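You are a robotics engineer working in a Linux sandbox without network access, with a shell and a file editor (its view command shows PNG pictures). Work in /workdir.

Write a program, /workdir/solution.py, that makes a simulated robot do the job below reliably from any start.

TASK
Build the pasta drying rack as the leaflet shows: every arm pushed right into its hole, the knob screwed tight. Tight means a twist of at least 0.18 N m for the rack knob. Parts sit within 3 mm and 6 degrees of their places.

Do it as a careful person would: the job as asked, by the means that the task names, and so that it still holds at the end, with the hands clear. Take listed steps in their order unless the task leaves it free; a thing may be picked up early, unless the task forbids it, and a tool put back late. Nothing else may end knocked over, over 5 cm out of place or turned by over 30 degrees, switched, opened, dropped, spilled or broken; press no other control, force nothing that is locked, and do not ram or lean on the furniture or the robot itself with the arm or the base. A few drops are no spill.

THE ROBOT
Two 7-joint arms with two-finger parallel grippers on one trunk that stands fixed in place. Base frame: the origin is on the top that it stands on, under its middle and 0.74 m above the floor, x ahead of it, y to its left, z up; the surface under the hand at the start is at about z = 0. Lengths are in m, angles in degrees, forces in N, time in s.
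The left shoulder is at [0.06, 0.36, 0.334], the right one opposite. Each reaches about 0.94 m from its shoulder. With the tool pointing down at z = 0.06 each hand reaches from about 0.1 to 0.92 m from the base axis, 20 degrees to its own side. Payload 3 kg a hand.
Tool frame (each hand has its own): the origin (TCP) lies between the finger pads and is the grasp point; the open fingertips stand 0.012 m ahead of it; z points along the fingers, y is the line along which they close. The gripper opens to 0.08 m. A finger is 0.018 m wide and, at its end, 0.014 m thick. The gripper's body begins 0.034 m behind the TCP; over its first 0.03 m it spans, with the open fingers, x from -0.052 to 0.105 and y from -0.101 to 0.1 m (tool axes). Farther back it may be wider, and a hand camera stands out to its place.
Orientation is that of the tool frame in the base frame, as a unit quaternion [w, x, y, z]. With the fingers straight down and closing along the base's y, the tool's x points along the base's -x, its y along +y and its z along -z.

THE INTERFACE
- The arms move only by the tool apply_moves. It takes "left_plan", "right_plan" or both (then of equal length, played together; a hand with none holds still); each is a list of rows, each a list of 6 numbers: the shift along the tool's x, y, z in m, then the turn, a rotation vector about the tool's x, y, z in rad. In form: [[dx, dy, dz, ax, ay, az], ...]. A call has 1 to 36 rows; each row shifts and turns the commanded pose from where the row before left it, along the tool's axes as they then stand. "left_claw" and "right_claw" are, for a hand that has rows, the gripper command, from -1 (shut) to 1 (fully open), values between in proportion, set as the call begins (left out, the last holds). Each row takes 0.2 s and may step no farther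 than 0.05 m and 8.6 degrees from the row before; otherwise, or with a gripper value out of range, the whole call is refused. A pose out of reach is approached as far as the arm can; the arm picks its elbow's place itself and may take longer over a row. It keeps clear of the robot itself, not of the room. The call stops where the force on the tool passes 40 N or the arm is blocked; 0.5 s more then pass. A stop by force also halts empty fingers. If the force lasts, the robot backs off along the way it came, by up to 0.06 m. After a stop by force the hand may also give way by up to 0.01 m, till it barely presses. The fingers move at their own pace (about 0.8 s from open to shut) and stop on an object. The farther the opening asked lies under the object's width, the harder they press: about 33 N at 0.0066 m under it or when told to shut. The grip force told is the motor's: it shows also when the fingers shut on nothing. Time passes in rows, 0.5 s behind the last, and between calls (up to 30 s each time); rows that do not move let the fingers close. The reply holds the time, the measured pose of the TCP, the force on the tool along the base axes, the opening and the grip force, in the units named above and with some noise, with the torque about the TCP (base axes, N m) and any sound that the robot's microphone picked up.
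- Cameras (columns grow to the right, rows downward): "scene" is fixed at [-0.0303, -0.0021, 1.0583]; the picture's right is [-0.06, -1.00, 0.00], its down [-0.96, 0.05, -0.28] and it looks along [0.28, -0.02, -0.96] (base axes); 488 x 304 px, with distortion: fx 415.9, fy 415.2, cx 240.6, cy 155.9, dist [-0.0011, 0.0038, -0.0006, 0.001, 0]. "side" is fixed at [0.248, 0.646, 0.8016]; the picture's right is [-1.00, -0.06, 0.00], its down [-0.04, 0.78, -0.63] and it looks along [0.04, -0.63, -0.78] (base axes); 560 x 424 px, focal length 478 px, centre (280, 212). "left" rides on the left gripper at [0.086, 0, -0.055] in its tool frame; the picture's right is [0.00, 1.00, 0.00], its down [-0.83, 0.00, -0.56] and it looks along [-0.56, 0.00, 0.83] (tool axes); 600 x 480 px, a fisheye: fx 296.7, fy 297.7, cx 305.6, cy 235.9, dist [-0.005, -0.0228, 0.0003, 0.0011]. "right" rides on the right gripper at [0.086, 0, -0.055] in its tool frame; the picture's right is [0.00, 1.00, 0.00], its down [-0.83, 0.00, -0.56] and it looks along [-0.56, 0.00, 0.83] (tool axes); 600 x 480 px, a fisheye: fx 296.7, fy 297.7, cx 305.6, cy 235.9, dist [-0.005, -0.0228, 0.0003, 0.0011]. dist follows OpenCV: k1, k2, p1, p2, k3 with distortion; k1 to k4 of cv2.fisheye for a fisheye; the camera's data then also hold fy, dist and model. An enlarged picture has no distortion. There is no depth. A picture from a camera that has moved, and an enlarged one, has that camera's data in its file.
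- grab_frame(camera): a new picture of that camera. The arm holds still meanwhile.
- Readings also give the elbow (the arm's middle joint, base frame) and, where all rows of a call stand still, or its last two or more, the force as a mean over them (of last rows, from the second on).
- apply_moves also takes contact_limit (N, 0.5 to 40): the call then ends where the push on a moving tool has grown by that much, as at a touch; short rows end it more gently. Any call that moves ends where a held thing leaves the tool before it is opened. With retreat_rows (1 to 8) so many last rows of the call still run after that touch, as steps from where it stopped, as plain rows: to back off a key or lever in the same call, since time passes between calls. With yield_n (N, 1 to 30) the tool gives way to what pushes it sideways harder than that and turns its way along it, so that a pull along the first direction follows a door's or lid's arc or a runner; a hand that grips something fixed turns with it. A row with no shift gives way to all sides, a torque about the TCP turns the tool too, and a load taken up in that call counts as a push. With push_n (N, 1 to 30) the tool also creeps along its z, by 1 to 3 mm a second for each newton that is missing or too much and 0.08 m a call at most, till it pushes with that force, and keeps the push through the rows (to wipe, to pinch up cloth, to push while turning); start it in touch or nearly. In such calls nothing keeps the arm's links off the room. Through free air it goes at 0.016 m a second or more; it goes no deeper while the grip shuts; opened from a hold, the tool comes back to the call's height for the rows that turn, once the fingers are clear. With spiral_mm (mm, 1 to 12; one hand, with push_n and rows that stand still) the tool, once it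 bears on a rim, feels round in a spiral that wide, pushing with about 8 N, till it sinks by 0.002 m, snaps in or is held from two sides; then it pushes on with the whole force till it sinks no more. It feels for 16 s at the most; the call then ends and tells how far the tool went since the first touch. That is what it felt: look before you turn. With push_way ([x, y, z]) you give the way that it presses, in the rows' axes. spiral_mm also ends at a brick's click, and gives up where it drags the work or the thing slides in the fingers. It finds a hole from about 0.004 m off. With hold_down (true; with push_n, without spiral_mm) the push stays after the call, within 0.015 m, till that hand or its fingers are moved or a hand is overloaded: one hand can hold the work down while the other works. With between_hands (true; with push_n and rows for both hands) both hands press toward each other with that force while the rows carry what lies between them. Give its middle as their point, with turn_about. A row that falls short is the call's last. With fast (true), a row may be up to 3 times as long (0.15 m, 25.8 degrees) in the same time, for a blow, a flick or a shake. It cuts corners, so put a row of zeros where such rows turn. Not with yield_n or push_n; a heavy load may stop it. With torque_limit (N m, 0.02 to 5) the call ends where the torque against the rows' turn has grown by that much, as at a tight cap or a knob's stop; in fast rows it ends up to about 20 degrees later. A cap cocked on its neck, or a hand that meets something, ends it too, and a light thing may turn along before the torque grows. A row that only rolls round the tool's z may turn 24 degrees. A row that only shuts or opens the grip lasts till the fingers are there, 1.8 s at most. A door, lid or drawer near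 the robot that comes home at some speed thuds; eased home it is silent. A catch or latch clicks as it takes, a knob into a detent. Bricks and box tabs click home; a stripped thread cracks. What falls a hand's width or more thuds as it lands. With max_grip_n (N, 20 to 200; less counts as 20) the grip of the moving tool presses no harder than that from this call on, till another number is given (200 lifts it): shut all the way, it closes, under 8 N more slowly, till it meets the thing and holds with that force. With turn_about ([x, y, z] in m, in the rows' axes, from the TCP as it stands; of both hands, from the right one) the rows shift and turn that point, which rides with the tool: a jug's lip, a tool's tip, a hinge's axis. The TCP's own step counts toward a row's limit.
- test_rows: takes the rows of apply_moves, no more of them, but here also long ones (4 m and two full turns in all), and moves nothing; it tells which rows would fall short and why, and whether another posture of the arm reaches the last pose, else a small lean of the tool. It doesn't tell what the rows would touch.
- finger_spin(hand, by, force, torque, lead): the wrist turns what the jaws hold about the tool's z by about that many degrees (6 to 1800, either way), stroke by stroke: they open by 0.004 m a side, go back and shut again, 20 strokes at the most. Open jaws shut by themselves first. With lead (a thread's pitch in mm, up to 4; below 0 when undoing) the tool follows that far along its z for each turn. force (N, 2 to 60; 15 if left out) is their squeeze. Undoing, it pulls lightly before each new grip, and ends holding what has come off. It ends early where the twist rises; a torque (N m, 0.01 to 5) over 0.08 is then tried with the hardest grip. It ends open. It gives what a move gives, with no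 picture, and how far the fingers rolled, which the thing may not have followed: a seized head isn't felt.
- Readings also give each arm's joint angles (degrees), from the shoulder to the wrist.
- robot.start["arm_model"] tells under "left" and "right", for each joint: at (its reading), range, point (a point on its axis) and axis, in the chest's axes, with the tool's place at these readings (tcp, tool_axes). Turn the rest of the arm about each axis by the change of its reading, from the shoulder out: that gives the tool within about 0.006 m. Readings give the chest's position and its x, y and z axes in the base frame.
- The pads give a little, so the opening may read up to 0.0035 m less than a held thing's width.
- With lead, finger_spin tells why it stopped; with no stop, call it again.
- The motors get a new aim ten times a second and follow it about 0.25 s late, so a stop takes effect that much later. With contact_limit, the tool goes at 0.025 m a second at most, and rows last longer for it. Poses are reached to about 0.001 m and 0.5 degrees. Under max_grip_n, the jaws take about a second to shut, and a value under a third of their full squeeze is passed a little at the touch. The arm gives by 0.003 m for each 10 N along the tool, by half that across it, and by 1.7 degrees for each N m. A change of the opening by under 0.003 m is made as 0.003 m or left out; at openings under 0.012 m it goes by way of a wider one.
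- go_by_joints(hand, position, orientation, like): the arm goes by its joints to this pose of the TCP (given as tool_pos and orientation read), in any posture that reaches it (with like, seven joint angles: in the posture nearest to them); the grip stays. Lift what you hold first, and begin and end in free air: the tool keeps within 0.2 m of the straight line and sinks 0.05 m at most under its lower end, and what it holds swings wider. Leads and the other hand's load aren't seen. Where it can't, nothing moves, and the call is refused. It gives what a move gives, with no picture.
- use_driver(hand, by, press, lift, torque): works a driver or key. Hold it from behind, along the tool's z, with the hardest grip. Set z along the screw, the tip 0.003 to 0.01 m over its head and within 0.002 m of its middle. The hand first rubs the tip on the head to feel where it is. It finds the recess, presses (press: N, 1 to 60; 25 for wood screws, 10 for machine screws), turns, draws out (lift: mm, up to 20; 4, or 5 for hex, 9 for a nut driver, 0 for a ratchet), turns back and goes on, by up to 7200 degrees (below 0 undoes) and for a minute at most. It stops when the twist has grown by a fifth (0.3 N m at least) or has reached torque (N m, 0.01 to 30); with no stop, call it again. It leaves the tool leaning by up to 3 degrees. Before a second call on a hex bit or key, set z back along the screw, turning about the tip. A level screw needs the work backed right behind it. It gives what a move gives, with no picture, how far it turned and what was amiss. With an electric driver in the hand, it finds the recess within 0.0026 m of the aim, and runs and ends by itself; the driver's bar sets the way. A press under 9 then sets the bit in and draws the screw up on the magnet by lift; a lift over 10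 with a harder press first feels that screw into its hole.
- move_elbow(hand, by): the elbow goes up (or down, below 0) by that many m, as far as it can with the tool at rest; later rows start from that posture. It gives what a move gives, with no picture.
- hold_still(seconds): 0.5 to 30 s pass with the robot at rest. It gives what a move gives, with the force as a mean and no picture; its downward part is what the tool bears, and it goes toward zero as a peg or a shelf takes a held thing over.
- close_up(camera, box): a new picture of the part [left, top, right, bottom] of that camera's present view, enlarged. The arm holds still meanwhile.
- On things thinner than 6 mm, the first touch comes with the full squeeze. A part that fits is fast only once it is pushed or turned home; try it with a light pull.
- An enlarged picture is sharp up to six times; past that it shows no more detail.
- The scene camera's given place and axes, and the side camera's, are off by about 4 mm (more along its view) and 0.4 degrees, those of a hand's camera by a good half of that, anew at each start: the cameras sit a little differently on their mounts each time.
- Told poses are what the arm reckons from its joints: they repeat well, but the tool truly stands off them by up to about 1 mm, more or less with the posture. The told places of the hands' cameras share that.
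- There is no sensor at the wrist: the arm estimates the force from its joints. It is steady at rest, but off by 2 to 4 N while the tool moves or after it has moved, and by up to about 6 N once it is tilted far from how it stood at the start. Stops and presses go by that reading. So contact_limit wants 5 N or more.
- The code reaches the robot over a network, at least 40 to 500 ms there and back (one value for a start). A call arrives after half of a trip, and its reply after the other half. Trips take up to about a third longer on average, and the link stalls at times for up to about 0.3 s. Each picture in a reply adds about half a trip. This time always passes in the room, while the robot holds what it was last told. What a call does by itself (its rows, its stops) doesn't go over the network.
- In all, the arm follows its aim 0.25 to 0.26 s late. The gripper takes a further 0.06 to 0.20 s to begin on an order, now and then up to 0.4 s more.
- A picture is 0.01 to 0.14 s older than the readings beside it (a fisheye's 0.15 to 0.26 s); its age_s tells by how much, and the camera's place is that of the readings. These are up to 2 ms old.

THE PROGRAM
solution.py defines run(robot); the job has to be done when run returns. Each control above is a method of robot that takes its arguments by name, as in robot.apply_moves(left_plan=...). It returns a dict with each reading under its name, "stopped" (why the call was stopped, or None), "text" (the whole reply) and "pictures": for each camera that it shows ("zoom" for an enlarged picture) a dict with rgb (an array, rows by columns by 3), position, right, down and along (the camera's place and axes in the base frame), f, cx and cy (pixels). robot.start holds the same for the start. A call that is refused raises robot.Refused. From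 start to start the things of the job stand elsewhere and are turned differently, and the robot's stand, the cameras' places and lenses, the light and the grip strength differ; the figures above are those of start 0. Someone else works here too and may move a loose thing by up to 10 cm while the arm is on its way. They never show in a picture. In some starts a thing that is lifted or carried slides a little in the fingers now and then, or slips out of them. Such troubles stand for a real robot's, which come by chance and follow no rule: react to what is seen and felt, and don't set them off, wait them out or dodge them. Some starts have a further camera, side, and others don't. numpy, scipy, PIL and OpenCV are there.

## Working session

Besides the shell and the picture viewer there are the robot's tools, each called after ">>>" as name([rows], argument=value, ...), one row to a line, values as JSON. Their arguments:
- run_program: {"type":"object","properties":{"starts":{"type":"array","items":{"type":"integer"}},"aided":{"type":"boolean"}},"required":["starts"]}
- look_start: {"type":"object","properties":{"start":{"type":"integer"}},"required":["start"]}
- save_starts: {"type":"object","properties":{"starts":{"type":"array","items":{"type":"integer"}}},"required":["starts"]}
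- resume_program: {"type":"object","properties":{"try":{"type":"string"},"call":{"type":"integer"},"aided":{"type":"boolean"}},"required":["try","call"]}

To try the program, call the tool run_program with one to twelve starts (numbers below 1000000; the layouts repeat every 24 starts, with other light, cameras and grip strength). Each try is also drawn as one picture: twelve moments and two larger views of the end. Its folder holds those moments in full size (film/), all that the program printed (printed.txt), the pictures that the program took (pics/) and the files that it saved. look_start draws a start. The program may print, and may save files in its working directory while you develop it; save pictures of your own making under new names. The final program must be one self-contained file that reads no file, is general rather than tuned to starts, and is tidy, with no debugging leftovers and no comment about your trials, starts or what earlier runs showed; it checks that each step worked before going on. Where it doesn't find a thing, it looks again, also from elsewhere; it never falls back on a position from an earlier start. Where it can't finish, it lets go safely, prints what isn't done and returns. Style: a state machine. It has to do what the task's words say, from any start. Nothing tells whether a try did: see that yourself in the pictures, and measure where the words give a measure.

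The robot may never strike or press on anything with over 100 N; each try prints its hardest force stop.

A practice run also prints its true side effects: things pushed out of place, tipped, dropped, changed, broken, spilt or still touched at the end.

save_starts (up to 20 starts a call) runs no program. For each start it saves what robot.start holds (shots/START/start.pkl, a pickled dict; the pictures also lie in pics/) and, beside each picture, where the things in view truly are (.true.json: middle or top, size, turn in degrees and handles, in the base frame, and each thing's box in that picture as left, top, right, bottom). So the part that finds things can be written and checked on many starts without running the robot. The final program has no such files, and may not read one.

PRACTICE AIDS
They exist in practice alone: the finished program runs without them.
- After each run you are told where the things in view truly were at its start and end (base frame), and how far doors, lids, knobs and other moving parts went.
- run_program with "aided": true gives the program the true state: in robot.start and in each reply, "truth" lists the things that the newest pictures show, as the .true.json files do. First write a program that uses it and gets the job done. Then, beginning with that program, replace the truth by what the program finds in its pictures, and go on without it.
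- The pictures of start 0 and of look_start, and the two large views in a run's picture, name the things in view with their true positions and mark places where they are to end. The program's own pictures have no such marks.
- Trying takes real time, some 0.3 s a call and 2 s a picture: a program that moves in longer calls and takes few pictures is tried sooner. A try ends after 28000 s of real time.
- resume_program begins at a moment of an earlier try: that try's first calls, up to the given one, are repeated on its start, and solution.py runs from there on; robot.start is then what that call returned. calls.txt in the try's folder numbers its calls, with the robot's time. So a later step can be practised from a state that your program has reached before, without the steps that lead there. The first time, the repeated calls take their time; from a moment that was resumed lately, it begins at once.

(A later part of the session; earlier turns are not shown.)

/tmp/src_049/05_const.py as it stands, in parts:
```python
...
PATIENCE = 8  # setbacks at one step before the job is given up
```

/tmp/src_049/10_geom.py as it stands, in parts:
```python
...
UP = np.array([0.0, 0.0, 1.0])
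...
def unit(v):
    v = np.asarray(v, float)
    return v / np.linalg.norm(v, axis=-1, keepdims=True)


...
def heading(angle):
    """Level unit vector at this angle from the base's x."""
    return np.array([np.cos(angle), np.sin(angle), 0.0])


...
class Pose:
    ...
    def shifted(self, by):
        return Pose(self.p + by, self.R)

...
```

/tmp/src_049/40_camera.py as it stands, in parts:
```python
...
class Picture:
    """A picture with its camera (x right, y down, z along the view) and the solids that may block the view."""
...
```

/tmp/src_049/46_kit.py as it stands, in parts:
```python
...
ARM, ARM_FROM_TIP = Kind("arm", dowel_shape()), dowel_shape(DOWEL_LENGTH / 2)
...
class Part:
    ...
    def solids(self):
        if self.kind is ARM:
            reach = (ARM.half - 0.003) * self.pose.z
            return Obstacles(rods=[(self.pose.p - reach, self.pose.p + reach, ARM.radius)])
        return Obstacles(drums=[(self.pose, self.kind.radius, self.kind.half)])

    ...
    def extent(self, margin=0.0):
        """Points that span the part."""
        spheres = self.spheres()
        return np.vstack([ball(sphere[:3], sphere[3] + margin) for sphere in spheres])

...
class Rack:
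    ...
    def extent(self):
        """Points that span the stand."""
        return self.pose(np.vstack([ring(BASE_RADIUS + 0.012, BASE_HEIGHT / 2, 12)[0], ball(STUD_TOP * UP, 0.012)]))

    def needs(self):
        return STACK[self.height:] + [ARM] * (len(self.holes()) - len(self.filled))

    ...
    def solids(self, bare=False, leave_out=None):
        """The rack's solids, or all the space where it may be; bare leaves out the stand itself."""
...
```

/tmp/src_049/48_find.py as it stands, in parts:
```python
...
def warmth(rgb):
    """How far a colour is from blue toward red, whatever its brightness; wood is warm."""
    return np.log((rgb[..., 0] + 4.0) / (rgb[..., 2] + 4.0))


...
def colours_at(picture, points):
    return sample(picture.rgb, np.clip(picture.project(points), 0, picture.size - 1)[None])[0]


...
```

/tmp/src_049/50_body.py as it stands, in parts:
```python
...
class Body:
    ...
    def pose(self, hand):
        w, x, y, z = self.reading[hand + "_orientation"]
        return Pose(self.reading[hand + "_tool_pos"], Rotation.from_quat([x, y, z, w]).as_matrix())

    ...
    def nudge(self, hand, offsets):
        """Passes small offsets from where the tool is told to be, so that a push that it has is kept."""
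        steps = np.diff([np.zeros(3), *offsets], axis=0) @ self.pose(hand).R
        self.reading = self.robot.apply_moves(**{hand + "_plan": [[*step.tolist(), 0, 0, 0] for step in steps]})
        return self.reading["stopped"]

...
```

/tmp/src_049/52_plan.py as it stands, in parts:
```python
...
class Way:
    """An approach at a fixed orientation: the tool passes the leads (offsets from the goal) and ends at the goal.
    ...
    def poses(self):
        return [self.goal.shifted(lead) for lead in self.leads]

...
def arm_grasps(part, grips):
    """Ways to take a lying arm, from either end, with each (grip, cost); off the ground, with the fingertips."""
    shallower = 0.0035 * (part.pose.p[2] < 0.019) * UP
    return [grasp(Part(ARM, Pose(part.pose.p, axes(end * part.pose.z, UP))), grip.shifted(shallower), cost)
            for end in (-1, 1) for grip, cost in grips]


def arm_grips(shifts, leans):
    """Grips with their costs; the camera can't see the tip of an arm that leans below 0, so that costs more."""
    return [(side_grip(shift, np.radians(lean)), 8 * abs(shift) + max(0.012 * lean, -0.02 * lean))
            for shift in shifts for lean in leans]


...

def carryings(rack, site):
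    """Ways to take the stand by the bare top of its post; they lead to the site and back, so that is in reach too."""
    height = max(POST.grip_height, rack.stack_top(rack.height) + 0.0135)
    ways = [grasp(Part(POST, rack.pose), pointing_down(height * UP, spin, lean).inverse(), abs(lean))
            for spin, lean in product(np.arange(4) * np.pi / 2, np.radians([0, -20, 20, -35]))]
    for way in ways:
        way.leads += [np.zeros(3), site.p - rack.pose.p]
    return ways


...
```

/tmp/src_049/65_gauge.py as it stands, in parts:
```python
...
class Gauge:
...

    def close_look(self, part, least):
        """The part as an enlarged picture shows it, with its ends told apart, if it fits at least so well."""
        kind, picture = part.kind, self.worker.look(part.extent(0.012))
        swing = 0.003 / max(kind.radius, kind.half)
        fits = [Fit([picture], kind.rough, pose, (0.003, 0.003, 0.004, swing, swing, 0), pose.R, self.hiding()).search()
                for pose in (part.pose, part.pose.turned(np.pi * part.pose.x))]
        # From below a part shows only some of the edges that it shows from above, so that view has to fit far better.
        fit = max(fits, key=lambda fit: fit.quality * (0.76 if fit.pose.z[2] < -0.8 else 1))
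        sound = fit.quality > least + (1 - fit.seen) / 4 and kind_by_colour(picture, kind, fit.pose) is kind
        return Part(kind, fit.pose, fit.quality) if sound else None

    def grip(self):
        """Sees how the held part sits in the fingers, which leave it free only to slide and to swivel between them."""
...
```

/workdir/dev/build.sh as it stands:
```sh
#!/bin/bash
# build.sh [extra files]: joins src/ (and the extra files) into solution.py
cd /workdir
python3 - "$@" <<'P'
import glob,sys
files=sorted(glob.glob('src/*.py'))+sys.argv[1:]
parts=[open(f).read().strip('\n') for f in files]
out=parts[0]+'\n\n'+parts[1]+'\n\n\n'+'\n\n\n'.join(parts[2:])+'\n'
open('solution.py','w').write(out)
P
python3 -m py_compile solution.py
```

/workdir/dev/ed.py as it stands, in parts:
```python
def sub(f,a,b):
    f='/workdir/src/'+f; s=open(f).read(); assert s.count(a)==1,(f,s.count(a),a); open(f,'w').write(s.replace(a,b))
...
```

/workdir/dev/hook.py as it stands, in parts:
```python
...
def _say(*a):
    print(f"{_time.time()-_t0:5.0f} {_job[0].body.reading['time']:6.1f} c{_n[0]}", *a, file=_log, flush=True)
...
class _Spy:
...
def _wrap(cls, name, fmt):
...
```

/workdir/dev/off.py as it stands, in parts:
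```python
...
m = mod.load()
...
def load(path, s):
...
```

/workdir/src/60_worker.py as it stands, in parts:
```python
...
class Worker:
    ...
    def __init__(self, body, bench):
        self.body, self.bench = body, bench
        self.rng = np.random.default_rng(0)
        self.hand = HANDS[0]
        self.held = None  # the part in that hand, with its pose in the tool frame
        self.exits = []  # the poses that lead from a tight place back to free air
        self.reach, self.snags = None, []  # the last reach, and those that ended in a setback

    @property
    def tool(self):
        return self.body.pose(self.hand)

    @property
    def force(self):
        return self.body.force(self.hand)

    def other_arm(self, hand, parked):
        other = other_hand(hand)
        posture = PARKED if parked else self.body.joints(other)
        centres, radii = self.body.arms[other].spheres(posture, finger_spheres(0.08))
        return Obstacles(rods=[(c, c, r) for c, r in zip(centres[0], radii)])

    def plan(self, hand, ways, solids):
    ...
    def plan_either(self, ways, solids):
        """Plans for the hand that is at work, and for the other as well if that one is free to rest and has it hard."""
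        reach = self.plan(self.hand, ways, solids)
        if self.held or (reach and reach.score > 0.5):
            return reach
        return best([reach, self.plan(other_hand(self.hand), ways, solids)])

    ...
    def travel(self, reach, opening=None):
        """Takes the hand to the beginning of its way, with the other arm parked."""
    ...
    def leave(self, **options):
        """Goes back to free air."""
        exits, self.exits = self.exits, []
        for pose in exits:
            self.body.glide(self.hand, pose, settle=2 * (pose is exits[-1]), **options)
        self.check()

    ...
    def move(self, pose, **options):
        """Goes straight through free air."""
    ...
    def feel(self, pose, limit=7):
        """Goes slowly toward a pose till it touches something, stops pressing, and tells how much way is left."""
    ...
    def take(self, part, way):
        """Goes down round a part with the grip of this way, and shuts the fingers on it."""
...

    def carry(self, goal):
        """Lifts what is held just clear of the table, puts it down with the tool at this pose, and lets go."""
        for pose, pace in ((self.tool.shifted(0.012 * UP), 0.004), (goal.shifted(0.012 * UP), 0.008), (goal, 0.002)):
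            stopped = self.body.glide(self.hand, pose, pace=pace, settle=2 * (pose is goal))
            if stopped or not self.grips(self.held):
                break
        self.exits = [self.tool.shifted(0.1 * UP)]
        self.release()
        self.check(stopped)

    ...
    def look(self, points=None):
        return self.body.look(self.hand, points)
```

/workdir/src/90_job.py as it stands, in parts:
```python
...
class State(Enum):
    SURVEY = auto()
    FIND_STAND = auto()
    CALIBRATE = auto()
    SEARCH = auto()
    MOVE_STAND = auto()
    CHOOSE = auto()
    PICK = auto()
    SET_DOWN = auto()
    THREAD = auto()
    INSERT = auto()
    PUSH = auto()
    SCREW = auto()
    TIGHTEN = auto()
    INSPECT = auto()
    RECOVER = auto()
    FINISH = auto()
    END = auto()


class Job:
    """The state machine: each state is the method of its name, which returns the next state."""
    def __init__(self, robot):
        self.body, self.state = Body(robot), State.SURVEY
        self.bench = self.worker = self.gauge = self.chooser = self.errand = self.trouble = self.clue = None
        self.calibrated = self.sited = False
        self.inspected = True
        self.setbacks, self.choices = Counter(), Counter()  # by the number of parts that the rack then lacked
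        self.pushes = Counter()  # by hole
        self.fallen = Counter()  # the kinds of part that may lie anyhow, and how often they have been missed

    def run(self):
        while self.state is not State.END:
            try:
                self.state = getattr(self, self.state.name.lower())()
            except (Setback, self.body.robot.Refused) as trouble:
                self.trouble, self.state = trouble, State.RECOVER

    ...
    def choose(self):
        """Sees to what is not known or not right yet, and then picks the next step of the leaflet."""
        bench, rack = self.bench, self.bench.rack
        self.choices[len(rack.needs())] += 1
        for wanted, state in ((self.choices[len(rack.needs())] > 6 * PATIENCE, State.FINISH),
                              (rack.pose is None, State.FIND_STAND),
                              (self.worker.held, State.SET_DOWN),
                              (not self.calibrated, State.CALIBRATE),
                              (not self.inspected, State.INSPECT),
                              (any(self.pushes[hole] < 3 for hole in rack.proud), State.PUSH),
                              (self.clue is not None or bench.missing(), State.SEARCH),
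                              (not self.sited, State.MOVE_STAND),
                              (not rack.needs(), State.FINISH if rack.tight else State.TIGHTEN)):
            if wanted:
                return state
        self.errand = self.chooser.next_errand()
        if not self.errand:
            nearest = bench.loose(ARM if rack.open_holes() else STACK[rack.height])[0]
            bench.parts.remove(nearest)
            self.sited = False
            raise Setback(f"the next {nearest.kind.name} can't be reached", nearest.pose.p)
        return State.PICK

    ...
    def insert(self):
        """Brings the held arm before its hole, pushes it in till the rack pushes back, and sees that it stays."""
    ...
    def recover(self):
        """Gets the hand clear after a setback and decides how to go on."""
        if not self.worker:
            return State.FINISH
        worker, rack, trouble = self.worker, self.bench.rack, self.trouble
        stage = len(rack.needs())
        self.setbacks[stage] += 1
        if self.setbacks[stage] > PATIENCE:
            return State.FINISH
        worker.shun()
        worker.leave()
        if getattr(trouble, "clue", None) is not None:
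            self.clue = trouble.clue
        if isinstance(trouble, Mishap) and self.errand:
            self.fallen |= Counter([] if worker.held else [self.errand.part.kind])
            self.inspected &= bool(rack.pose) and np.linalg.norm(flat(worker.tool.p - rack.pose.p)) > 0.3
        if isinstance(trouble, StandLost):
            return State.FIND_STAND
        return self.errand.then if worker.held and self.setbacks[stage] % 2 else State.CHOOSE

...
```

View /workdir/dev/v.png

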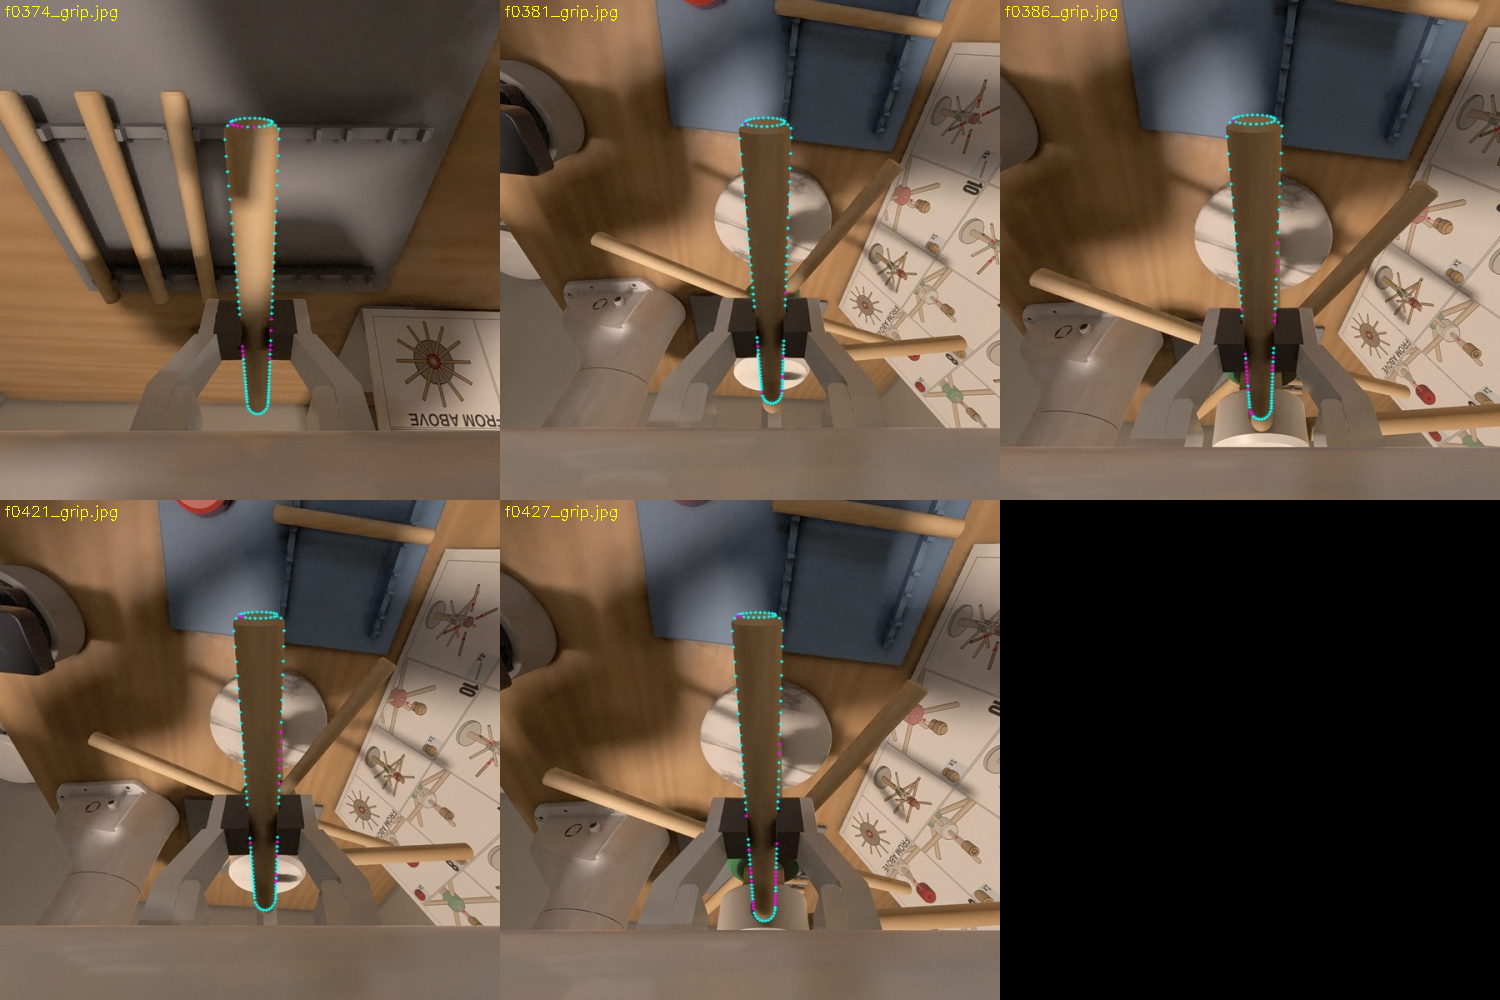

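```bash
cd /workdir && ls -d runs/0[34]*_start* runs/05*_start* | wc -l; for r in 036 037 038 039 040 041 042 043 044 045 050; do n=$(ls -d runs/${r}_start* | wc -l); echo "run $r ($n): $(cat runs/${r}_start*/log.txt 2>/dev/null | grep SETBACK | sed 's/.*SETBACK //' | cut -c1-60 | sort | uniq -c | sort -rn | awk '{$1=$1};1' | tr '\n' ';')"; done; grep -l 'slipped out' runs/*/log.txt | tr '\n' ' '; cat dev/drop.py; cat /tmp/d2.py
```

```text
107
run 036 (3): 10 choose the next arm can't be reached;9 choose the next green hub can't be reached;2 pick the green hub is not where it was;1 push out of reach;1 pick the hand met something at the arm;1 pick no free path;
run 037 (12): 11 search no red hub is to be found;
run 038 (1): 
run 039 (12): 
run 040 (12): 5 tighten no free path;5 pick the hand met something at the white hub;3 push out of reach;2 screw the arm fell short;2 insert the arm fell short;1 set_down the arm fell short;1 pick the spacer is not where it was;1 pick the red hub slipped out;1 pick the knob is not where it was;1 pick the hand met something at the knob;1 pick the green hub is not where it was;1 pick the fingers missed the white hub;1 pick the fingers missed the green hub;1 pick the fingers missed the arm;1 insert the arm doesn't find its hole;
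run 041 (12): 11 choose the next arm can't be reached;7 insert the arm doesn't find its hole;5 pick the hand met something at the white hub;2 pick the white hub slipped out;1 thread the stand is not where it was;1 pick the spacer is not where it was;1 pick the hand met something at the spacer;1 pick the green hub slipped out;
run 042 (4): 16 search no green hub is to be found;6 pick the green hub is not where it was;3 pick the hand met something at the green hub;3 choose the next green hub can't be reached;1 search no red hub is to be found;1 pick the white hub is not where it was;1 pick the arm fell short;
run 043 (12): 5 calibrate out of reach;3 search no knob is to be found;3 choose the next spacer can't be reached;3 choose the next knob can't be reached;2 pick the hand met something at the red hub;2 pick the arm slipped out;2 insert out of reach;1 thread the stand is not where it was;1 thread the spacer slipped out;1 set_down the knob slipped out;1 pick the white hub slipped out;1 pick the spacer is not where it was;1 pick the spacer can't be made out in the fingers;1 pick the knob is not where it was;1 pick the fingers missed the spacer;1 insert the arm slipped out;
run 044 (2): 7 move_stand out of reach;4 search no spacer is to be found;
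run 045 (12): 2 pick the spacer is not where it was;2 pick the green hub slipped out;1 pick the white hub slipped out;1 pick the red hub slipped out;1 pick the hand met something at the spacer;
run 050 (3): 1 pick the fingers missed the arm;1 insert the arm doesn't find its hole;
runs/040_start31/log.txt runs/041_start37/log.txt runs/041_start38/log.txt runs/041_start44/log.txt runs/043_start48/log.txt runs/043_start53/log.txt runs/043_start54/log.txt runs/043_start75/log.txt runs/045_start60/log.txt runs/045_start64/log.txt runs/045_start65/log.txt PATIENCE = 10
def _prepare(j):
    import hashlib
    seed = int(hashlib.md5(j.body.robot.start['pictures']['scene']['rgb'].tobytes()).hexdigest()[:6], 16); rng = np.random.default_rng(seed)
    todo = [(k, rng.choice([40, 90])) for k in _DROPS]; choose = Job.choose
    def chosen(self):
        out = choose(self); w, b = self.worker, self.bench
        if out is not State.PICK: return out
        if not todo:
            return out if self.errand.then is State.SET_DOWN else State.FINISH if _STOP else out
        kind, lean = todo.pop(0); parts = b.loose(kind); part = parts[rng.integers(len(parts))]
        ways = arm_grasps(part, ARM_GRIPS) if kind is ARM else round_grasps(part, np.radians([-50]))
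        take = w.plan_either(ways, b.solids(leave_out=part))
        if not take: _say('DROP no take', kind.name); return State.CHOOSE
        self.errand = Errand(part, take, State.SET_DOWN, 0); self.pick()
        if not w.held: todo.insert(0, (kind, lean)); return State.CHOOSE
        spots = b.free_spots(0.05); spots = spots[np.argsort(np.linalg.norm(spots - (0.3, 0, 0), axis=1) - 2 * np.minimum(b.solids().distance(spots + 0.2 * UP), 0.18))][:40:8]
        if kind is ARM: lean = 0
        ways = [Way(pointing_down(s + (0.125 if lean > 60 else 0.075) * UP, f, np.radians(lean)), [], finger_spheres(0.08)) for s in spots for f in np.arange(12) * np.pi / 6]
        put = w.plan(w.hand, ways, b.solids())
        if not put: _say('DROP no put', kind.name); return State.SET_DOWN
        w.travel(put); _say('DROP', kind.name, lean, _mm(w.tool.p)); self.body.jaws(w.hand, 0.08); w.check()
        return State.CHOOSE
    Job.choose = chosen
_wrap(Gauge, "close_look", lambda g, a, out: _say("  close", a[0].kind.name, out and (_mm(out.pose.p), round(np.degrees(out.tilt)), [(t["name"], t["tilt"]) for t in _truth[0] if np.linalg.norm(np.array(t["centre"]) - out.pose.p) < 0.02])))
_DROPS = [KNOB, SPACER, RED]; _STOP = True; PATIENCE = 6
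_fg = fallen_grasps; _ended = set()
def fallen_grasps(part):
    ways = _fg(part); ends = [w for w in ways if abs(w.grip.z[1]) > 0.7 and w.goal.z[2] > -0.9]
    if ends and part.kind.name not in _ended:
        return ends
    return ways
def _mark(w, a, out):
    if abs(w.held.pose.z[1]) > 0.7: _ended.add(w.held.kind.name); _say('BY ENDS', w.held.kind.name)
_wrap(Worker, 'take', _mark)
```

```bash
cd /workdir && tail -40 runs/051_start76/solution.py; cat runs/051_start76/printed.txt | head -20; sed -n 340,380p runs/049_start76/calls.txt | awk '{printf "%s:%s:%s  ", $1,$2,substr($4,1,5)}'; ls runs/051_start76 runs/051_start76/pics
```

```text
import numpy as np
from scipy.spatial.transform import Rotation
def run(robot):
    r = robot.start
    h = min(('left', 'right'), key=lambda h: r[h + '_tool_pos'][2])
    def show(tag, r): print(tag, r[h + '_tool_pos'], r[h + '_orientation'], 'F', r[h + '_force'], 'M', r[h + '_moment'], 'w', r[h + '_width'], (r.get('stopped') or '')[:70])
    def truth():
        t = robot.grab_frame(camera=h)['truth']; print([(x['centre'], x['yaw'], x['tilt']) for x in t if 'arm' in x['name'] and abs(x['centre'][0] - 0.275) < 0.06 and x['centre'][1] < -0.2])
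    def go(rows, **k):
        r = robot.apply_moves(**{h + '_plan': rows}, **k); return r
    show(h, r); truth()
    show('down', go([[0, 0, 0.02, 0, 0, 0]] * 2))
    show('feel', go([[0, 0, 0.003, 0, 0, 0]] * 13, contact_limit=7))
    show('back', go([[0, 0, -0.001, 0, 0, 0], [0] * 6]))
    show('shut', go([[0] * 6], **{h + '_claw': -1})); truth()
    show('lift', go([[0, 0, -0.004, 0, 0, 0]] * 5 + [[0] * 6])); truth()
    show('lift', go([[0, 0, -0.015, 0, 0, 0]] * 4 + [[0] * 6])); truth()
    for k in range(2): show('shake', go([[0, 0.03, 0, 0, 0, 0], [0, -0.03, 0, 0, 0, 0]] * 2))
    truth()
left [0.276, -0.2731, 0.096] [0.008, -0.03, 1.0, -0.001] F [1.1, 1.3, -1.0] M [-0.1, 0.16, -0.1] w 0.028 
[([0.275, -0.277, 0.006], 3.0, 71)]
down [0.275, -0.2737, 0.0553] [0.008, -0.03, 1.0, -0.001] F [1.4, 0.8, -0.6] M [0.02, 0.33, -0.14] w 0.028 
feel [0.277, -0.2733, 0.0209] [0.008, -0.03, 1.0, -0.001] F [1.7, 1.3, 1.1] M [-0.06, 0.32, 0.01] w 0.028 stopped in row 13 (left hand): the force on the tool changed by as muc
back [0.2759, -0.2727, 0.0218] [0.008, -0.03, 1.0, -0.001] F [1.1, 1.3, -0.1] M [0.01, 0.28, -0.01] w 0.028 
shut [0.2761, -0.2738, 0.0249] [0.007, -0.03, 1.0, -0.002] F [0.8, 1.0, 5.9] M [-0.04, 0.38, -0.03] w 0.0 
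[([0.275, -0.276, 0.006], 3.0, 57)]
lift [0.2753, -0.2736, 0.0416] [0.008, -0.03, 1.0, -0.001] F [0.8, 0.4, 0.1] M [-0.07, 0.19, -0.18] w 0.0 
[([0.275, -0.278, 0.006], 3.0, 37)]
lift [0.2752, -0.2735, 0.1017] [0.008, -0.03, 1.0, -0.001] F [2.3, 1.5, -0.9] M [-0.12, 0.32, -0.09] w 0.0 
[([0.275, -0.278, 0.006], 3.0, 37)]
shake [0.2748, -0.2738, 0.1019] [0.007, -0.03, 1.0, 0.001] F [1.2, 1.3, -0.2] M [-0.13, 0.27, 0.02] w 0.0 
shake [0.275, -0.2734, 0.1015] [0.007, -0.03, 1.0, 0.001] F [1.3, 1.6, -0.9] M [-0.3, 0.23, -0.11] w 0.0 
[([0.275, -0.278, 0.006], 3.0, 37)]
340:574.3:close  341:576.2:go_by  342:579.6:go_by  343:583.0:go_by  344:584.3:apply  345:584.5:close  346:584.8:close  347:588.1:go_by  348:589.4:apply  349:589.6:close  350:590.0:close  351:593.5:go_by  352:594.8:apply  353:595.0:close  354:595.4:close  355:599.9:go_by  356:604.0:go_by  357:605.2:apply  358:605.4:close  359:605.8:close  360:609.7:go_by  361:612.6:go_by  362:615.5:go_by  363:618.2:go_by  364:619.5:apply  365:619.7:close  366:628.5:close  367:634.9:go_by  368:639.5:go_by  369:641.3:go_by  370:643.0:go_by  371:644.2:go_by  372:645.5:apply  373:645.7:close  374:647.0:apply  375:650.2:apply  376:651.4:apply  377:652.9:apply  378:655.3:go_by  379:656.5:apply  380:656.7:close  runs/051_start76:
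calls.txt
film
film.png
pics
printed.txt
solution.py

runs/051_start76/pics:
419_zoom.json
419_zoom.png
420_left.json
420_left.png
425_left.json
425_left.png
427_left.json
427_left.png
429_left.json
429_left.png
432_left.json
432_left.png
```

View /workdir/runs/051_start76/film.png

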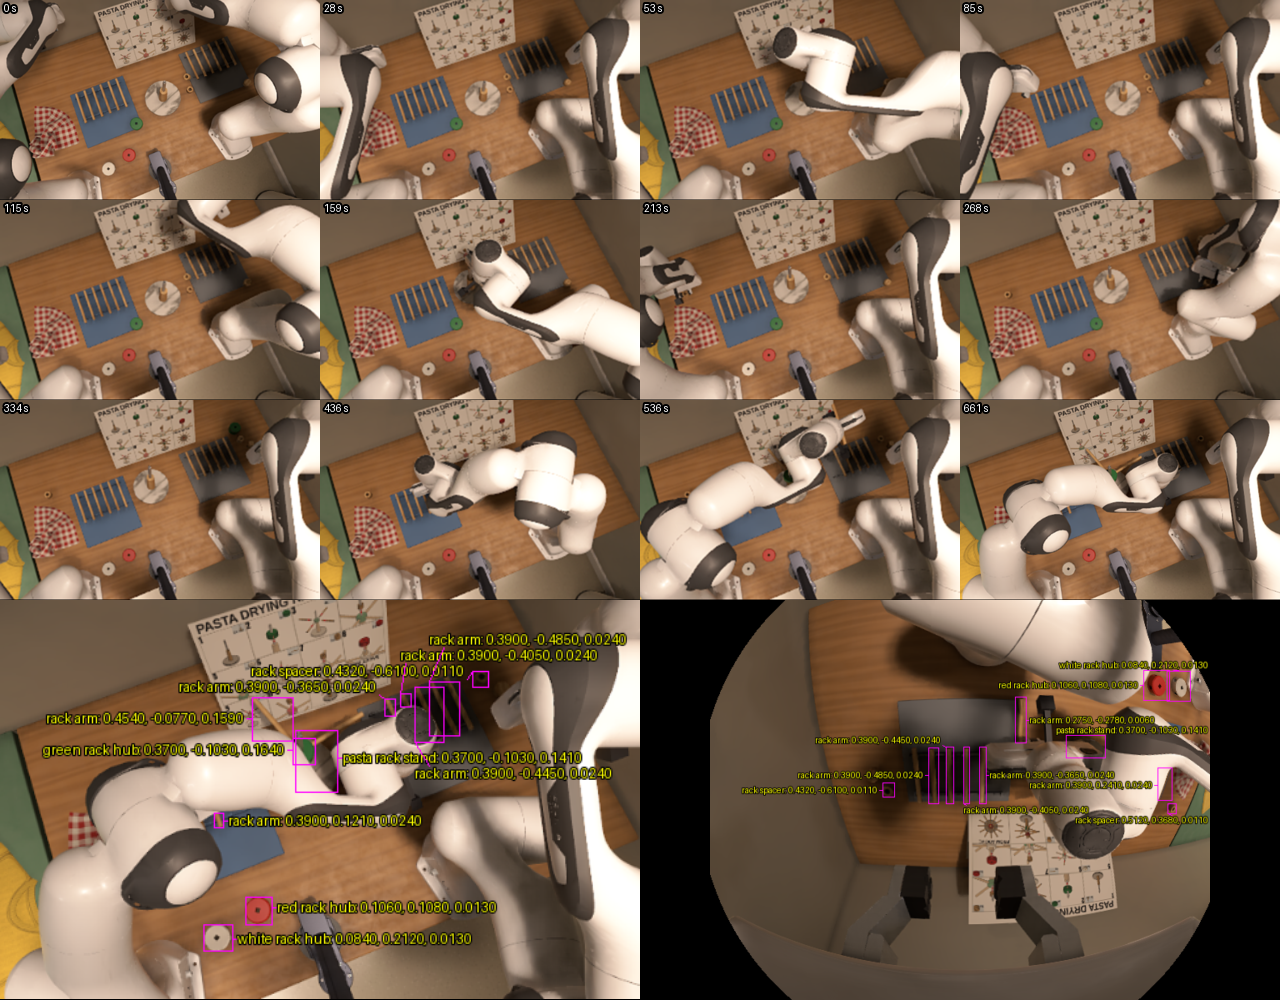

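```bash
cd /workdir && cat > solution.py <<'P'
import numpy as np
def run(robot):
    r = robot.start
    h = min(('left', 'right'), key=lambda h: r[h + '_tool_pos'][2])
    def show(tag, r): print(tag, r[h + '_tool_pos'], r[h + '_orientation'], 'F', r[h + '_force'], 'M', r[h + '_moment'], 'w', r[h + '_width'], (r.get('stopped') or '')[:70])
    def truth():
        t = robot.grab_frame(camera=h)['truth']; print([(x['centre'], x['yaw'], x['tilt']) for x in t if 'arm' in x['name'] and abs(x['centre'][0] - 0.275) < 0.06 and x['centre'][1] < -0.15])
    def go(rows, **k):
        r = robot.apply_moves(**{h + '_plan': rows}, **k); return r
    show(h, r); truth()
    show('down', go([[0, -0.002, 0.02, 0, 0, 0]] * 2))
    show('feel', go([[0, 0, 0.003, 0, 0, 0]] * 13, contact_limit=7))
    show('back', go([[0, 0, -0.0007, 0, 0, 0], [0] * 6])); truth()
    show('rake', go([[0, 0.003, 0, 0, 0, 0]] * 12, contact_limit=7)); truth()
    show('feel', go([[0, 0, 0.003, 0, 0, 0]] * 3, contact_limit=7)); truth()
    show('shut', go([[0] * 6], **{h + '_claw': -1})); truth()
    show('lift', go([[0, 0, -0.015, 0, 0, 0]] * 4 + [[0] * 6])); truth()
P
```

```text
(no output)
```

>>> resume_program(try="049_start76", call=373, aided=true)

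```text
start 76: the program ran to its end; ended at 660 s after 13 calls; force stops 0; side effects: rack arm1 is still touched; picture: runs/053_start76/film.png
truly, at the start (base frame, m): pasta rack stand middle [0.294, -0.133, 0.141], turned -167.0 degrees; green rack hub middle [0.225, 0.026, 0.021], turned 159.0 degrees; rack arm middle [0.39, 0.24, 0.024], turned 0.0 degrees; rack arm middle [0.39, -0.325, 0.024], turned 0.0 degrees; rack arm middle [0.39, 0.2, 0.024], turned 0.0 degrees; rack arm middle [0.39, -0.365, 0.024], turned 0.0 degrees; rack spacer middle [0.348, -0.283, 0.017], turned -74.0 degrees; white rack hub middle [0.084, 0.212, 0.013], turned 151.0 degrees; rack arm middle [0.39, 0.16, 0.024], turned 0.0 degrees; rack arm middle [0.39, -0.405, 0.024], turned 0.0 degrees; rack arm middle [0.39, 0.12, 0.024], turned 0.0 degrees; rack arm middle [0.39, -0.445, 0.024], turned 0.0 degrees; rack spacer middle [0.284, -0.269, 0.011], turned -2.0 degrees; red rack hub middle [0.106, 0.108, 0.013], turned -64.0 degrees; rack arm middle [0.39, 0.08, 0.024], turned 0.0 degrees; rack arm middle [0.39, -0.485, 0.024], turned 0.0 degrees
truly, at the end (base frame, m): pasta rack stand middle [0.37, -0.103, 0.141], turned -165.0 degrees; green rack hub middle [0.37, -0.103, 0.164], turned -165.0 degrees; rack arm middle [0.39, 0.241, 0.024], turned 0.0 degrees; rack arm middle [0.272, -0.241, 0.065], turned 4.0 degrees; rack arm middle [0.39, 0.201, 0.024], turned 0.0 degrees; rack arm middle [0.39, -0.365, 0.024], turned 0.0 degrees; rack spacer middle [0.432, -0.61, 0.011], turned -30.0 degrees; white rack hub middle [0.084, 0.212, 0.013], turned 151.0 degrees; rack arm middle [0.39, 0.161, 0.024], turned 0.0 degrees; rack arm middle [0.39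, -0.405, 0.024], turned 0.0 degrees; rack arm middle [0.39, 0.121, 0.024], turned 0.0 degrees; rack arm middle [0.39, -0.445, 0.024], turned 0.0 degrees; rack spacer middle [0.512, 0.368, 0.011], turned 44.0 degrees; red rack hub middle [0.106, 0.108, 0.013], turned -64.0 degrees; rack arm middle [0.454, -0.077, 0.159], turned 18.0 degrees; rack arm middle [0.39, -0.485, 0.024], turned 0.0 degrees
left [0.2759, -0.2732, 0.0959] [0.008, -0.03, 1.0, -0.001] F [1.1, 1.3, -1.0] M [-0.1, 0.16, -0.1] w 0.028 
[([0.275, -0.277, 0.006], 3.0, 71)]
down [0.2754, -0.2775, 0.0558] [0.007, -0.03, 1.0, 0.001] F [1.6, 0.5, -0.1] M [0.06, 0.34, -0.16] w 0.028 
feel [0.276, -0.2778, 0.0208] [0.006, -0.03, 1.0, 0.001] F [1.2, 1.1, 0.1] M [-0.09, 0.31, -0.02] w 0.028 stopped in row 13 (left hand): the force on the tool changed by as muc
back [0.2761, -0.2776, 0.0208] [0.006, -0.03, 1.0, 0.001] F [1.1, 1.5, -0.2] M [-0.07, 0.31, -0.03] w 0.028 
[([0.275, -0.277, 0.006], 3.0, 71)]
rake [0.2747, -0.2414, 0.0217] [0.007, -0.03, 1.0, 0.001] F [0.9, 0.1, 0.3] M [-0.07, 0.08, -0.09] w 0.028 
[([0.274, -0.249, 0.006], 3.0, 180)]
feel [0.2747, -0.2413, 0.0132] [0.006, -0.03, 1.0, 0.001] F [1.7, 0.6, -0.3] M [0.07, 0.2, -0.01] w 0.028 
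[([0.274, -0.248, 0.006], 3.0, 180)]
shut [0.2747, -0.2412, 0.0131] [0.007, -0.03, 1.0, 0.001] F [1.8, 0.6, -0.1] M [0.07, 0.2, -0.01] w 0.0109 
[([0.273, -0.241, 0.006], 4.0, 179)]
lift [0.2734, -0.2413, 0.0726] [0.006, -0.03, 1.0, 0.002] F [0.7, 0.1, -1.9] M [-0.1, 0.21, -0.11] w 0.0109 
[([0.272, -0.241, 0.065], 4.0, 179)]
```

```bash
cd /workdir && ./py - <<'P'
from ed import *
sub('52_plan.py', '''def carryings(rack, site):''', '''def rollings(part, side):
    """Ways to go down round a lying arm, roll it to this side between the open fingers, and go up again."""
    aside, up = 0.036 * side, 0.075 * UP
    return [Way(way.goal.shifted(aside + up), [-aside, -aside - up, -up], way.fine, way.cost)
            for way in arm_grasps(part, arm_grips((0, -0.018, 0.018), (0,)))]


def carryings(rack, site):''')
sub('60_worker.py', '''    def carry(self, goal):''', '''    def rake(self, way):
        """Goes down till a finger lands on something, sideways just over that, and up again."""
        above, down, aside = way.poses()
        self.exits = [above]
        self.move(down.shifted(0.035 * UP))
        self.feel(down)
        self.body.nudge(self.hand, [0.001 * UP] * 2)
        self.feel(self.tool.shifted(aside.p - down.p))
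        self.exits = [self.tool.shifted(above.p - down.p)]
        self.leave(pace=0.015)

    def carry(self, goal):''')
sub('65_gauge.py', '''    def close_look(self, part, least):''', '''    def open_side(self, part):
        """The side of a lying arm that has the warm tabletop, if a mat is too close on the other one for a finger."""
        picture, across = self.worker.look(part.extent(0.03)), unit(np.cross(UP, part.pose.z))
        middle = part.pose(np.linspace(-0.03, 0.03, 13)[:, None] * UP)
        ahead, behind = (np.percentile(warmth(colours_at(picture, middle + out * across)), 30) for out in (0.03, -0.03))
        return np.sign(ahead - behind) * across if abs(ahead - behind) > 0.35 else None

    def close_look(self, part, least):''')
sub('90_job.py', '''    PICK = auto()
''', '''    PICK = auto()
    ROLL = auto()
''')
sub('90_job.py', '''        self.setbacks, self.choices = Counter(), Counter()  # by the number of parts that the rack then lacked
''', '''        self.setbacks, self.choices, self.rolls = Counter(), Counter(), Counter()  # by stage
''')
sub('90_job.py', '''    def run(self):
        while''', '''    @property
    def stage(self):
        """The number of parts that the rack still lacks."""
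        return len(self.bench.rack.needs())

    def run(self):
        while''')
sub('90_job.py', '''        self.choices[len(rack.needs())] += 1
        for wanted, state in ((self.choices[len(rack.needs())] > 6 * PATIENCE, State.FINISH),''', '''        self.choices[self.stage] += 1
        for wanted, state in ((self.choices[self.stage] > 6 * PATIENCE, State.FINISH),''')
sub('90_job.py', '''        stage = len(rack.needs())
        self.setbacks[stage] += 1
        if self.setbacks[stage] > PATIENCE:''', '''        self.setbacks[self.stage] += 1
        if self.setbacks[self.stage] > PATIENCE:''')
sub('90_job.py', '''worker.held and self.setbacks[stage] % 2''', '''worker.held and self.setbacks[self.stage] % 2''')
sub('90_job.py', '''            return State.CHOOSE
        self.bench.parts.remove(part)
        worker.take(part, way)
        worker.leave(pace=0.015)
        self.gauge.grip()
        return self.errand.then
''', '''            return State.CHOOSE
        self.bench.parts.remove(part)
        on_table = kind is ARM and pose.p[2] < 2 * ARM.radius
        if on_table and self.rolls[self.stage] < 3 and (side := self.gauge.open_side(part)) is not None:
            if reach := worker.plan_either(rollings(part, side), self.bench.solids()):
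                self.errand.reach = reach
                return State.ROLL
        worker.take(part, way)
        worker.leave(pace=0.015)
        self.gauge.grip()
        return self.errand.then

    def roll(self):
        """Rolls an arm that lies against a mat's edge onto the open table, where it is then sought anew."""
        self.rolls[self.stage] += 1
        self.clue = self.errand.part.pose.p
        self.worker.travel(self.errand.reach, ARM.opening)
        self.worker.rake(self.errand.reach.way)
        return State.CHOOSE
''')
P
dev/build.sh; ./py dev/lint.py | grep -v 'unused local'; cat > /tmp/t76.py <<'P'
import sys; sys.path.insert(0,'/workdir/dev')
from off import *
d = json.load(open('/workdir/runs/051_start76/pics/419_zoom.json')); d['rgb'] = cv2.imread('/workdir/runs/051_start76/pics/419_zoom.png')[..., ::-1].copy()
p = m.Picture(d, None)
line = np.array([0.275, -0.277, 0.006]) + np.linspace(-0.03, 0.03, 13)[:, None] * m.heading(0.05)
for o in (-0.03, 0.03): print(o, m.warmth(m.colours_at(p, line + o * m.heading(np.pi / 2))).round(2))
P
./py /tmp/t76.py
```

```text
unknown attrs ['Refused', 'apply_moves', 'close_up', 'finger_spin', 'go_by_joints', 'grab_frame', 'start']
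long lines []
-0.03 [0.25 0.24 0.24 0.25 0.23 0.24 0.25 0.25 0.25 0.25 0.34 0.44 0.39]
0.03 [1.   1.01 1.01 1.02 1.   1.01 1.05 1.06 1.06 1.14 1.25 1.34 1.3 ]
```

```bash
cd /workdir && ./py - <<'P'
from ed import *
sub('65_gauge.py', 'abs(ahead - behind) > 0.35', 'abs(ahead - behind) > 0.4')
P
cat > /tmp/pat.py <<'P'
_survey0 = Job.survey
def _sv(self):
    out = _survey0(self); self.bench.rack.height = 1; self.inspected = False; return out
Job.survey = _sv
_choose0 = Job.choose
def _ch(self):
    out = _choose0(self)
    if out is State.PICK and len(self.bench.rack.filled) >= 2 and not any(p.kind is ARM and p.pose.p[2] < 0.012 for p in self.bench.parts): return State.FINISH
    return out
Job.choose = _ch
_wrap(Gauge, 'open_side', lambda g, a, out: _say('  open side', out))
P
dev/build.sh dev/hook.py /tmp/pat.py
```

```text
(no output)
```

>>> resume_program(try="049_start76", call=373)

```text
start 76: the program crashed; ended at 646 s after 0 calls; force stops 0; side effects: none; picture: runs/054_start76/film.png
truly, at the start (base frame, m): pasta rack stand middle [0.294, -0.133, 0.141], turned -167.0 degrees; green rack hub middle [0.225, 0.026, 0.021], turned 159.0 degrees; rack arm middle [0.39, 0.24, 0.024], turned 0.0 degrees; rack arm middle [0.39, -0.325, 0.024], turned 0.0 degrees; rack arm middle [0.39, 0.2, 0.024], turned 0.0 degrees; rack arm middle [0.39, -0.365, 0.024], turned 0.0 degrees; rack spacer middle [0.348, -0.283, 0.017], turned -74.0 degrees; white rack hub middle [0.084, 0.212, 0.013], turned 151.0 degrees; rack arm middle [0.39, 0.16, 0.024], turned 0.0 degrees; rack arm middle [0.39, -0.405, 0.024], turned 0.0 degrees; rack arm middle [0.39, 0.12, 0.024], turned 0.0 degrees; rack arm middle [0.39, -0.445, 0.024], turned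 0.0 degrees; rack spacer middle [0.284, -0.269, 0.011], turned -2.0 degrees; red rack hub middle [0.106, 0.108, 0.013], turned -64.0 degrees; rack arm middle [0.39, 0.08, 0.024], turned 0.0 degrees; rack arm middle [0.39, -0.485, 0.024], turned 0.0 degrees
truly, at the end (base frame, m): pasta rack stand middle [0.37, -0.103, 0.141], turned -165.0 degrees; green rack hub middle [0.37, -0.103, 0.164], turned -165.0 degrees; rack arm middle [0.39, 0.241, 0.024], turned 0.0 degrees; rack arm middle [0.275, -0.277, 0.006], turned 3.0 degrees; rack arm middle [0.39, 0.201, 0.024], turned 0.0 degrees; rack arm middle [0.39, -0.365, 0.024], turned 0.0 degrees; rack spacer middle [0.432, -0.61, 0.011], turned -30.0 degrees; white rack hub middle [0.084, 0.212, 0.013], turned 151.0 degrees; rack arm middle [0.39, 0.161, 0.024], turned 0.0 degrees; rack arm middle [0.39, -0.405, 0.024], turned 0.0 degrees; rack arm middle [0.39, 0.121, 0.024], turned 0.0 degrees; rack arm middle [0.39, -0.445, 0.024], turned 0.0 degrees; rack spacer middle [0.512, 0.368, 0.011], turned 44.0 degrees; red rack hub middle [0.106, 0.108, 0.013], turned -64.0 degrees; rack arm middle [0.454, -0.077, 0.159], turned 18.0 degrees; rack arm middle [0.39, -0.485, 0.024], turned 0.0 degrees
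Traceback (most recent call last):
  File "solution.py", line 2577, in run
    j = _job[0] = Job(_Spy(robot))
                  ~~~^^^^^^^^^^^^^
  File "solution.py", line 2114, in __init__
    self.body, self.state = Body(robot), State.SURVEY
                            ~~~~^^^^^^^
  File "solution.py", line 1112, in __init__
    self.mount = {hand: self.pose(hand).inverse() * self.lens[hand].told for hand in HANDS}
                                                    ~~~~~~~~~^^^^^^
KeyError: 'left'
```

```bash
cd /workdir && cat > dev/fresh.py <<'P'
def _spy_init(self, robot):
    self.r, self.Refused = robot, robot.Refused
    pictures = {c: robot.grab_frame(camera=c)['pictures'][c] for c in ('left', 'right', 'scene')}
    self.start = {**robot.start, **robot.hold_still(seconds=0.5), 'pictures': pictures}
_Spy.__init__ = _spy_init
P
dev/build.sh dev/hook.py dev/fresh.py /tmp/pat.py
```

```text
(no output)
```

>>> resume_program(try="049_start76", call=373)

```text
start 76: the program ran to its end; ended at 905 s after 141 calls; force stops 0; side effects: none; picture: runs/055_start76/film.png
truly, at the start (base frame, m): pasta rack stand middle [0.294, -0.133, 0.141], turned -167.0 degrees; green rack hub middle [0.225, 0.026, 0.021], turned 159.0 degrees; rack arm middle [0.39, 0.24, 0.024], turned 0.0 degrees; rack arm middle [0.39, -0.325, 0.024], turned 0.0 degrees; rack arm middle [0.39, 0.2, 0.024], turned 0.0 degrees; rack arm middle [0.39, -0.365, 0.024], turned 0.0 degrees; rack spacer middle [0.348, -0.283, 0.017], turned -74.0 degrees; white rack hub middle [0.084, 0.212, 0.013], turned 151.0 degrees; rack arm middle [0.39, 0.16, 0.024], turned 0.0 degrees; rack arm middle [0.39, -0.405, 0.024], turned 0.0 degrees; rack arm middle [0.39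, 0.12, 0.024], turned 0.0 degrees; rack arm middle [0.39, -0.445, 0.024], turned 0.0 degrees; rack spacer middle [0.284, -0.269, 0.011], turned -2.0 degrees; red rack hub middle [0.106, 0.108, 0.013], turned -64.0 degrees; rack arm middle [0.39, 0.08, 0.024], turned 0.0 degrees; rack arm middle [0.39, -0.485, 0.024], turned 0.0 degrees
truly, at the end (base frame, m): pasta rack stand middle [0.37, -0.103, 0.141], turned -165.0 degrees; green rack hub middle [0.37, -0.103, 0.164], turned -165.0 degrees; rack arm middle [0.39, 0.241, 0.024], turned 0.0 degrees; rack arm middle [0.275, -0.251, 0.006], turned 1.0 degrees; rack arm middle [0.39, 0.201, 0.024], turned 0.0 degrees; rack arm middle [0.39, -0.365, 0.024], turned 0.0 degrees; rack spacer middle [0.432, -0.61, 0.011], turned -30.0 degrees; white rack hub middle [0.084, 0.212, 0.013], turned 151.0 degrees; rack arm middle [0.39, 0.161, 0.024], turned 0.0 degrees; rack arm middle [0.39, -0.405, 0.024], turned 0.0 degrees; rack arm middle [0.39, 0.121, 0.024], turned 0.0 degrees; rack arm middle [0.39, -0.445, 0.024], turned 0.0 degrees; rack spacer middle [0.512, 0.368, 0.011], turned 44.0 degrees; red rack hub middle [0.106, 0.108, 0.013], turned -64.0 degrees; rack arm middle [0.454, -0.077, 0.159], turned 18.0 degrees; rack arm middle [0.39, -0.485, 0.024], turned 0.0 degrees
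Not done: 2 x spacer not fitted; 1 x white hub not fitted; 1 x red hub not fitted; 1 x knob not fitted; 10 x arm not fitted; the knob is not tight (None).
```

```bash
cd /workdir && grep -v 'fit calibrate\|fit square\|  at ' runs/055_start76/log.txt | cut -c1-260 | tail -60
```

```text
   13  658.1 c6 SURVEY -> FIND_STAND 0.740 -0.785 0.525 [ 0.511 -0.184  0.   ]
   16  658.1 c8   fit spot_stand q0.71 s0.74 p[369.3, -101.5, -0.9] d[1.0, -1.5, -0.9] [-0.0, -0.1, 0.0] yaw0.0 
   16  658.1 c8 FIND_STAND -> CHOOSE 
   16  658.1 c8 CHOOSE -> CALIBRATE 
   34  682.2 c23 REFUSED go_by_joints it found no way there; nothing moved
   36  684.6 c24 REFUSED go_by_joints it found no way there; nothing moved
   58  704.2 c42   fit stand q0.76 s0.70 p[369.7, -102.0, 0.1] d[0.4, -0.5, 0.1] [0.0, 0.1, 0.0] yaw15.2 
   58  704.2 c42 CALIBRATE -> CHOOSE {'left': ([-0.2, 1.2, 0.4], [0.16, -0.02, -0.03]), 'right': ([0.8, -0.8, -0.3], [-0.16, -0.0, -0.02])} yaw 15.2
   58  704.2 c42 CHOOSE -> INSPECT 
   61  712.5 c45   fit hub q0.88 s0.91 p[369.2, -102.7, 163.9] d[-0.8, -0.4, 0.8] [1.6, 1.6, -0.1] yaw15.1 
   63  712.5 c46   fit arm q0.85 s0.82 p[381.9, -99.6, 162.7] d[-0.3, 0.4, 1.1] [2.7, -0.9, -0.0] yaw15.6 
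   63  712.5 c46   arm (0, 0) True 
   69  722.5 c50   fit hub q0.76 s0.92 p[369.8, -103.0, 163.7] d[0.4, -0.5, 0.6] [1.4, 1.4, -0.6] yaw14.6 
   70  722.5 c51   fit arm q0.15 s0.80 p[366.0, -92.3, 163.1] d[0.1, -0.8, -0.6] [5.1, 0.2, -0.0] yaw105.0 
   71  722.5 c51   fit arm q0.14 s0.84 p[364.0, -85.2, 162.9] d[0.1, -1.0, -1.3] [5.6, 0.2, 0.0] yaw104.9 
   71  722.5 c51   arm (0, 1) False 
   74  727.2 c54   fit hub q0.86 s0.93 p[370.4, -102.3, 163.6] d[0.8, 0.5, 0.5] [1.4, 1.2, 0.0] yaw15.2 
   75  727.2 c55   fit arm q0.09 s0.81 p[358.1, -105.5, 163.0] d[0.0, 0.2, 0.8] [-0.2, -0.0, 0.0] yaw-164.8 
   75  727.2 c55   fit arm q0.08 s0.83 p[351.1, -107.2, 162.8] d[0.0, 0.4, -0.0] [0.2, -0.0, 0.0] yaw-164.8 
   75  727.2 c55   arm (0, 2) False 
   79  732.6 c58   fit hub q0.83 s0.92 p[369.7, -101.8, 163.7] d[-0.6, 0.6, 0.6] [1.8, 1.3, -0.4] yaw14.8 
   80  732.6 c59   fit arm q0.78 s0.80 p[372.9, -112.7, 162.8] d[-0.3, -0.3, -0.7] [-2.8, -0.8, -0.0] yaw-75.2 
   80  732.6 c59   arm (0, 3) True 
   80  732.6 c59 INSPECT -> CHOOSE 
   80  732.6 c59 CHOOSE -> SEARCH 
  188  846.2 c113 SEARCH -> CHOOSE arm(0.275,-0.275,7,q1.23) arm(0.391,-0.445,23,q1.32) arm(0.389,0.121,24,q1.37) arm(0.389,0.161,24,q1.33) arm(0.388,0.200,22,q1.34) spa(0.510,0.367,16,q1.25) arm(0.390,0.241,22,q1.36) red(0.106,0.108,14,q1.39) whi(0.085,0.213,
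  188  846.2 c113 CHOOSE -> MOVE_STAND 
  192  846.2 c113 MOVE_STAND -> CHOOSE 
  198  846.2 c113 CHOOSE -> PICK arm [274.9, -275.4, 6.5] left INSERT (0, 2) score 0.85 q[44.0, 45.0, 31.0, 97.0, -31.0, 47.0, -87.0]
  213  871.5 c120   fit lying q0.79 s1.00 p[275.0, -278.4, 7.9] d[1.3, 3.0, -0.1] [-0.8, -0.0, 0.0] yaw-176.6 
  214  871.5 c121   open side [-0.04310827  0.99907041  0.        ]
  214  871.5 c121 PICK -> ROLL 
  218  876.0 c125 STOP apply_moves stopped in row 12 (left hand): the force on the tool changed by as much as was asked
  218  879.2 c125   feel left 5.5 F [-0.3, 1.9, 1.3] off [0.2, 0.6, -5.5]
  221  883.5 c127   feel left -0.4 F [2.0, 1.3, 1.4] off [0.5, -0.4, 0.0]
  222  885.8 c128 ROLL -> CHOOSE 
  222  885.8 c128 CHOOSE -> SEARCH 
  230  892.9 c132 SEARCH -> CHOOSE arm(0.391,-0.445,23,q1.32) arm(0.389,0.121,24,q1.37) arm(0.389,0.161,24,q1.33) arm(0.388,0.200,22,q1.34) spa(0.510,0.367,16,q1.25) arm(0.390,0.241,22,q1.36) red(0.106,0.108,14,q1.39) whi(0.085,0.213,15,q1.02) arm(0.390,-0.483
  232  892.9 c132 CHOOSE -> PICK arm [274.3, -253.7, 15.5] left INSERT (0, 2) score 1.09 q[37.0, 43.0, 38.0, 102.0, -35.0, 47.0, 92.0]
  240  905.1 c135 FINISH -> END 
```

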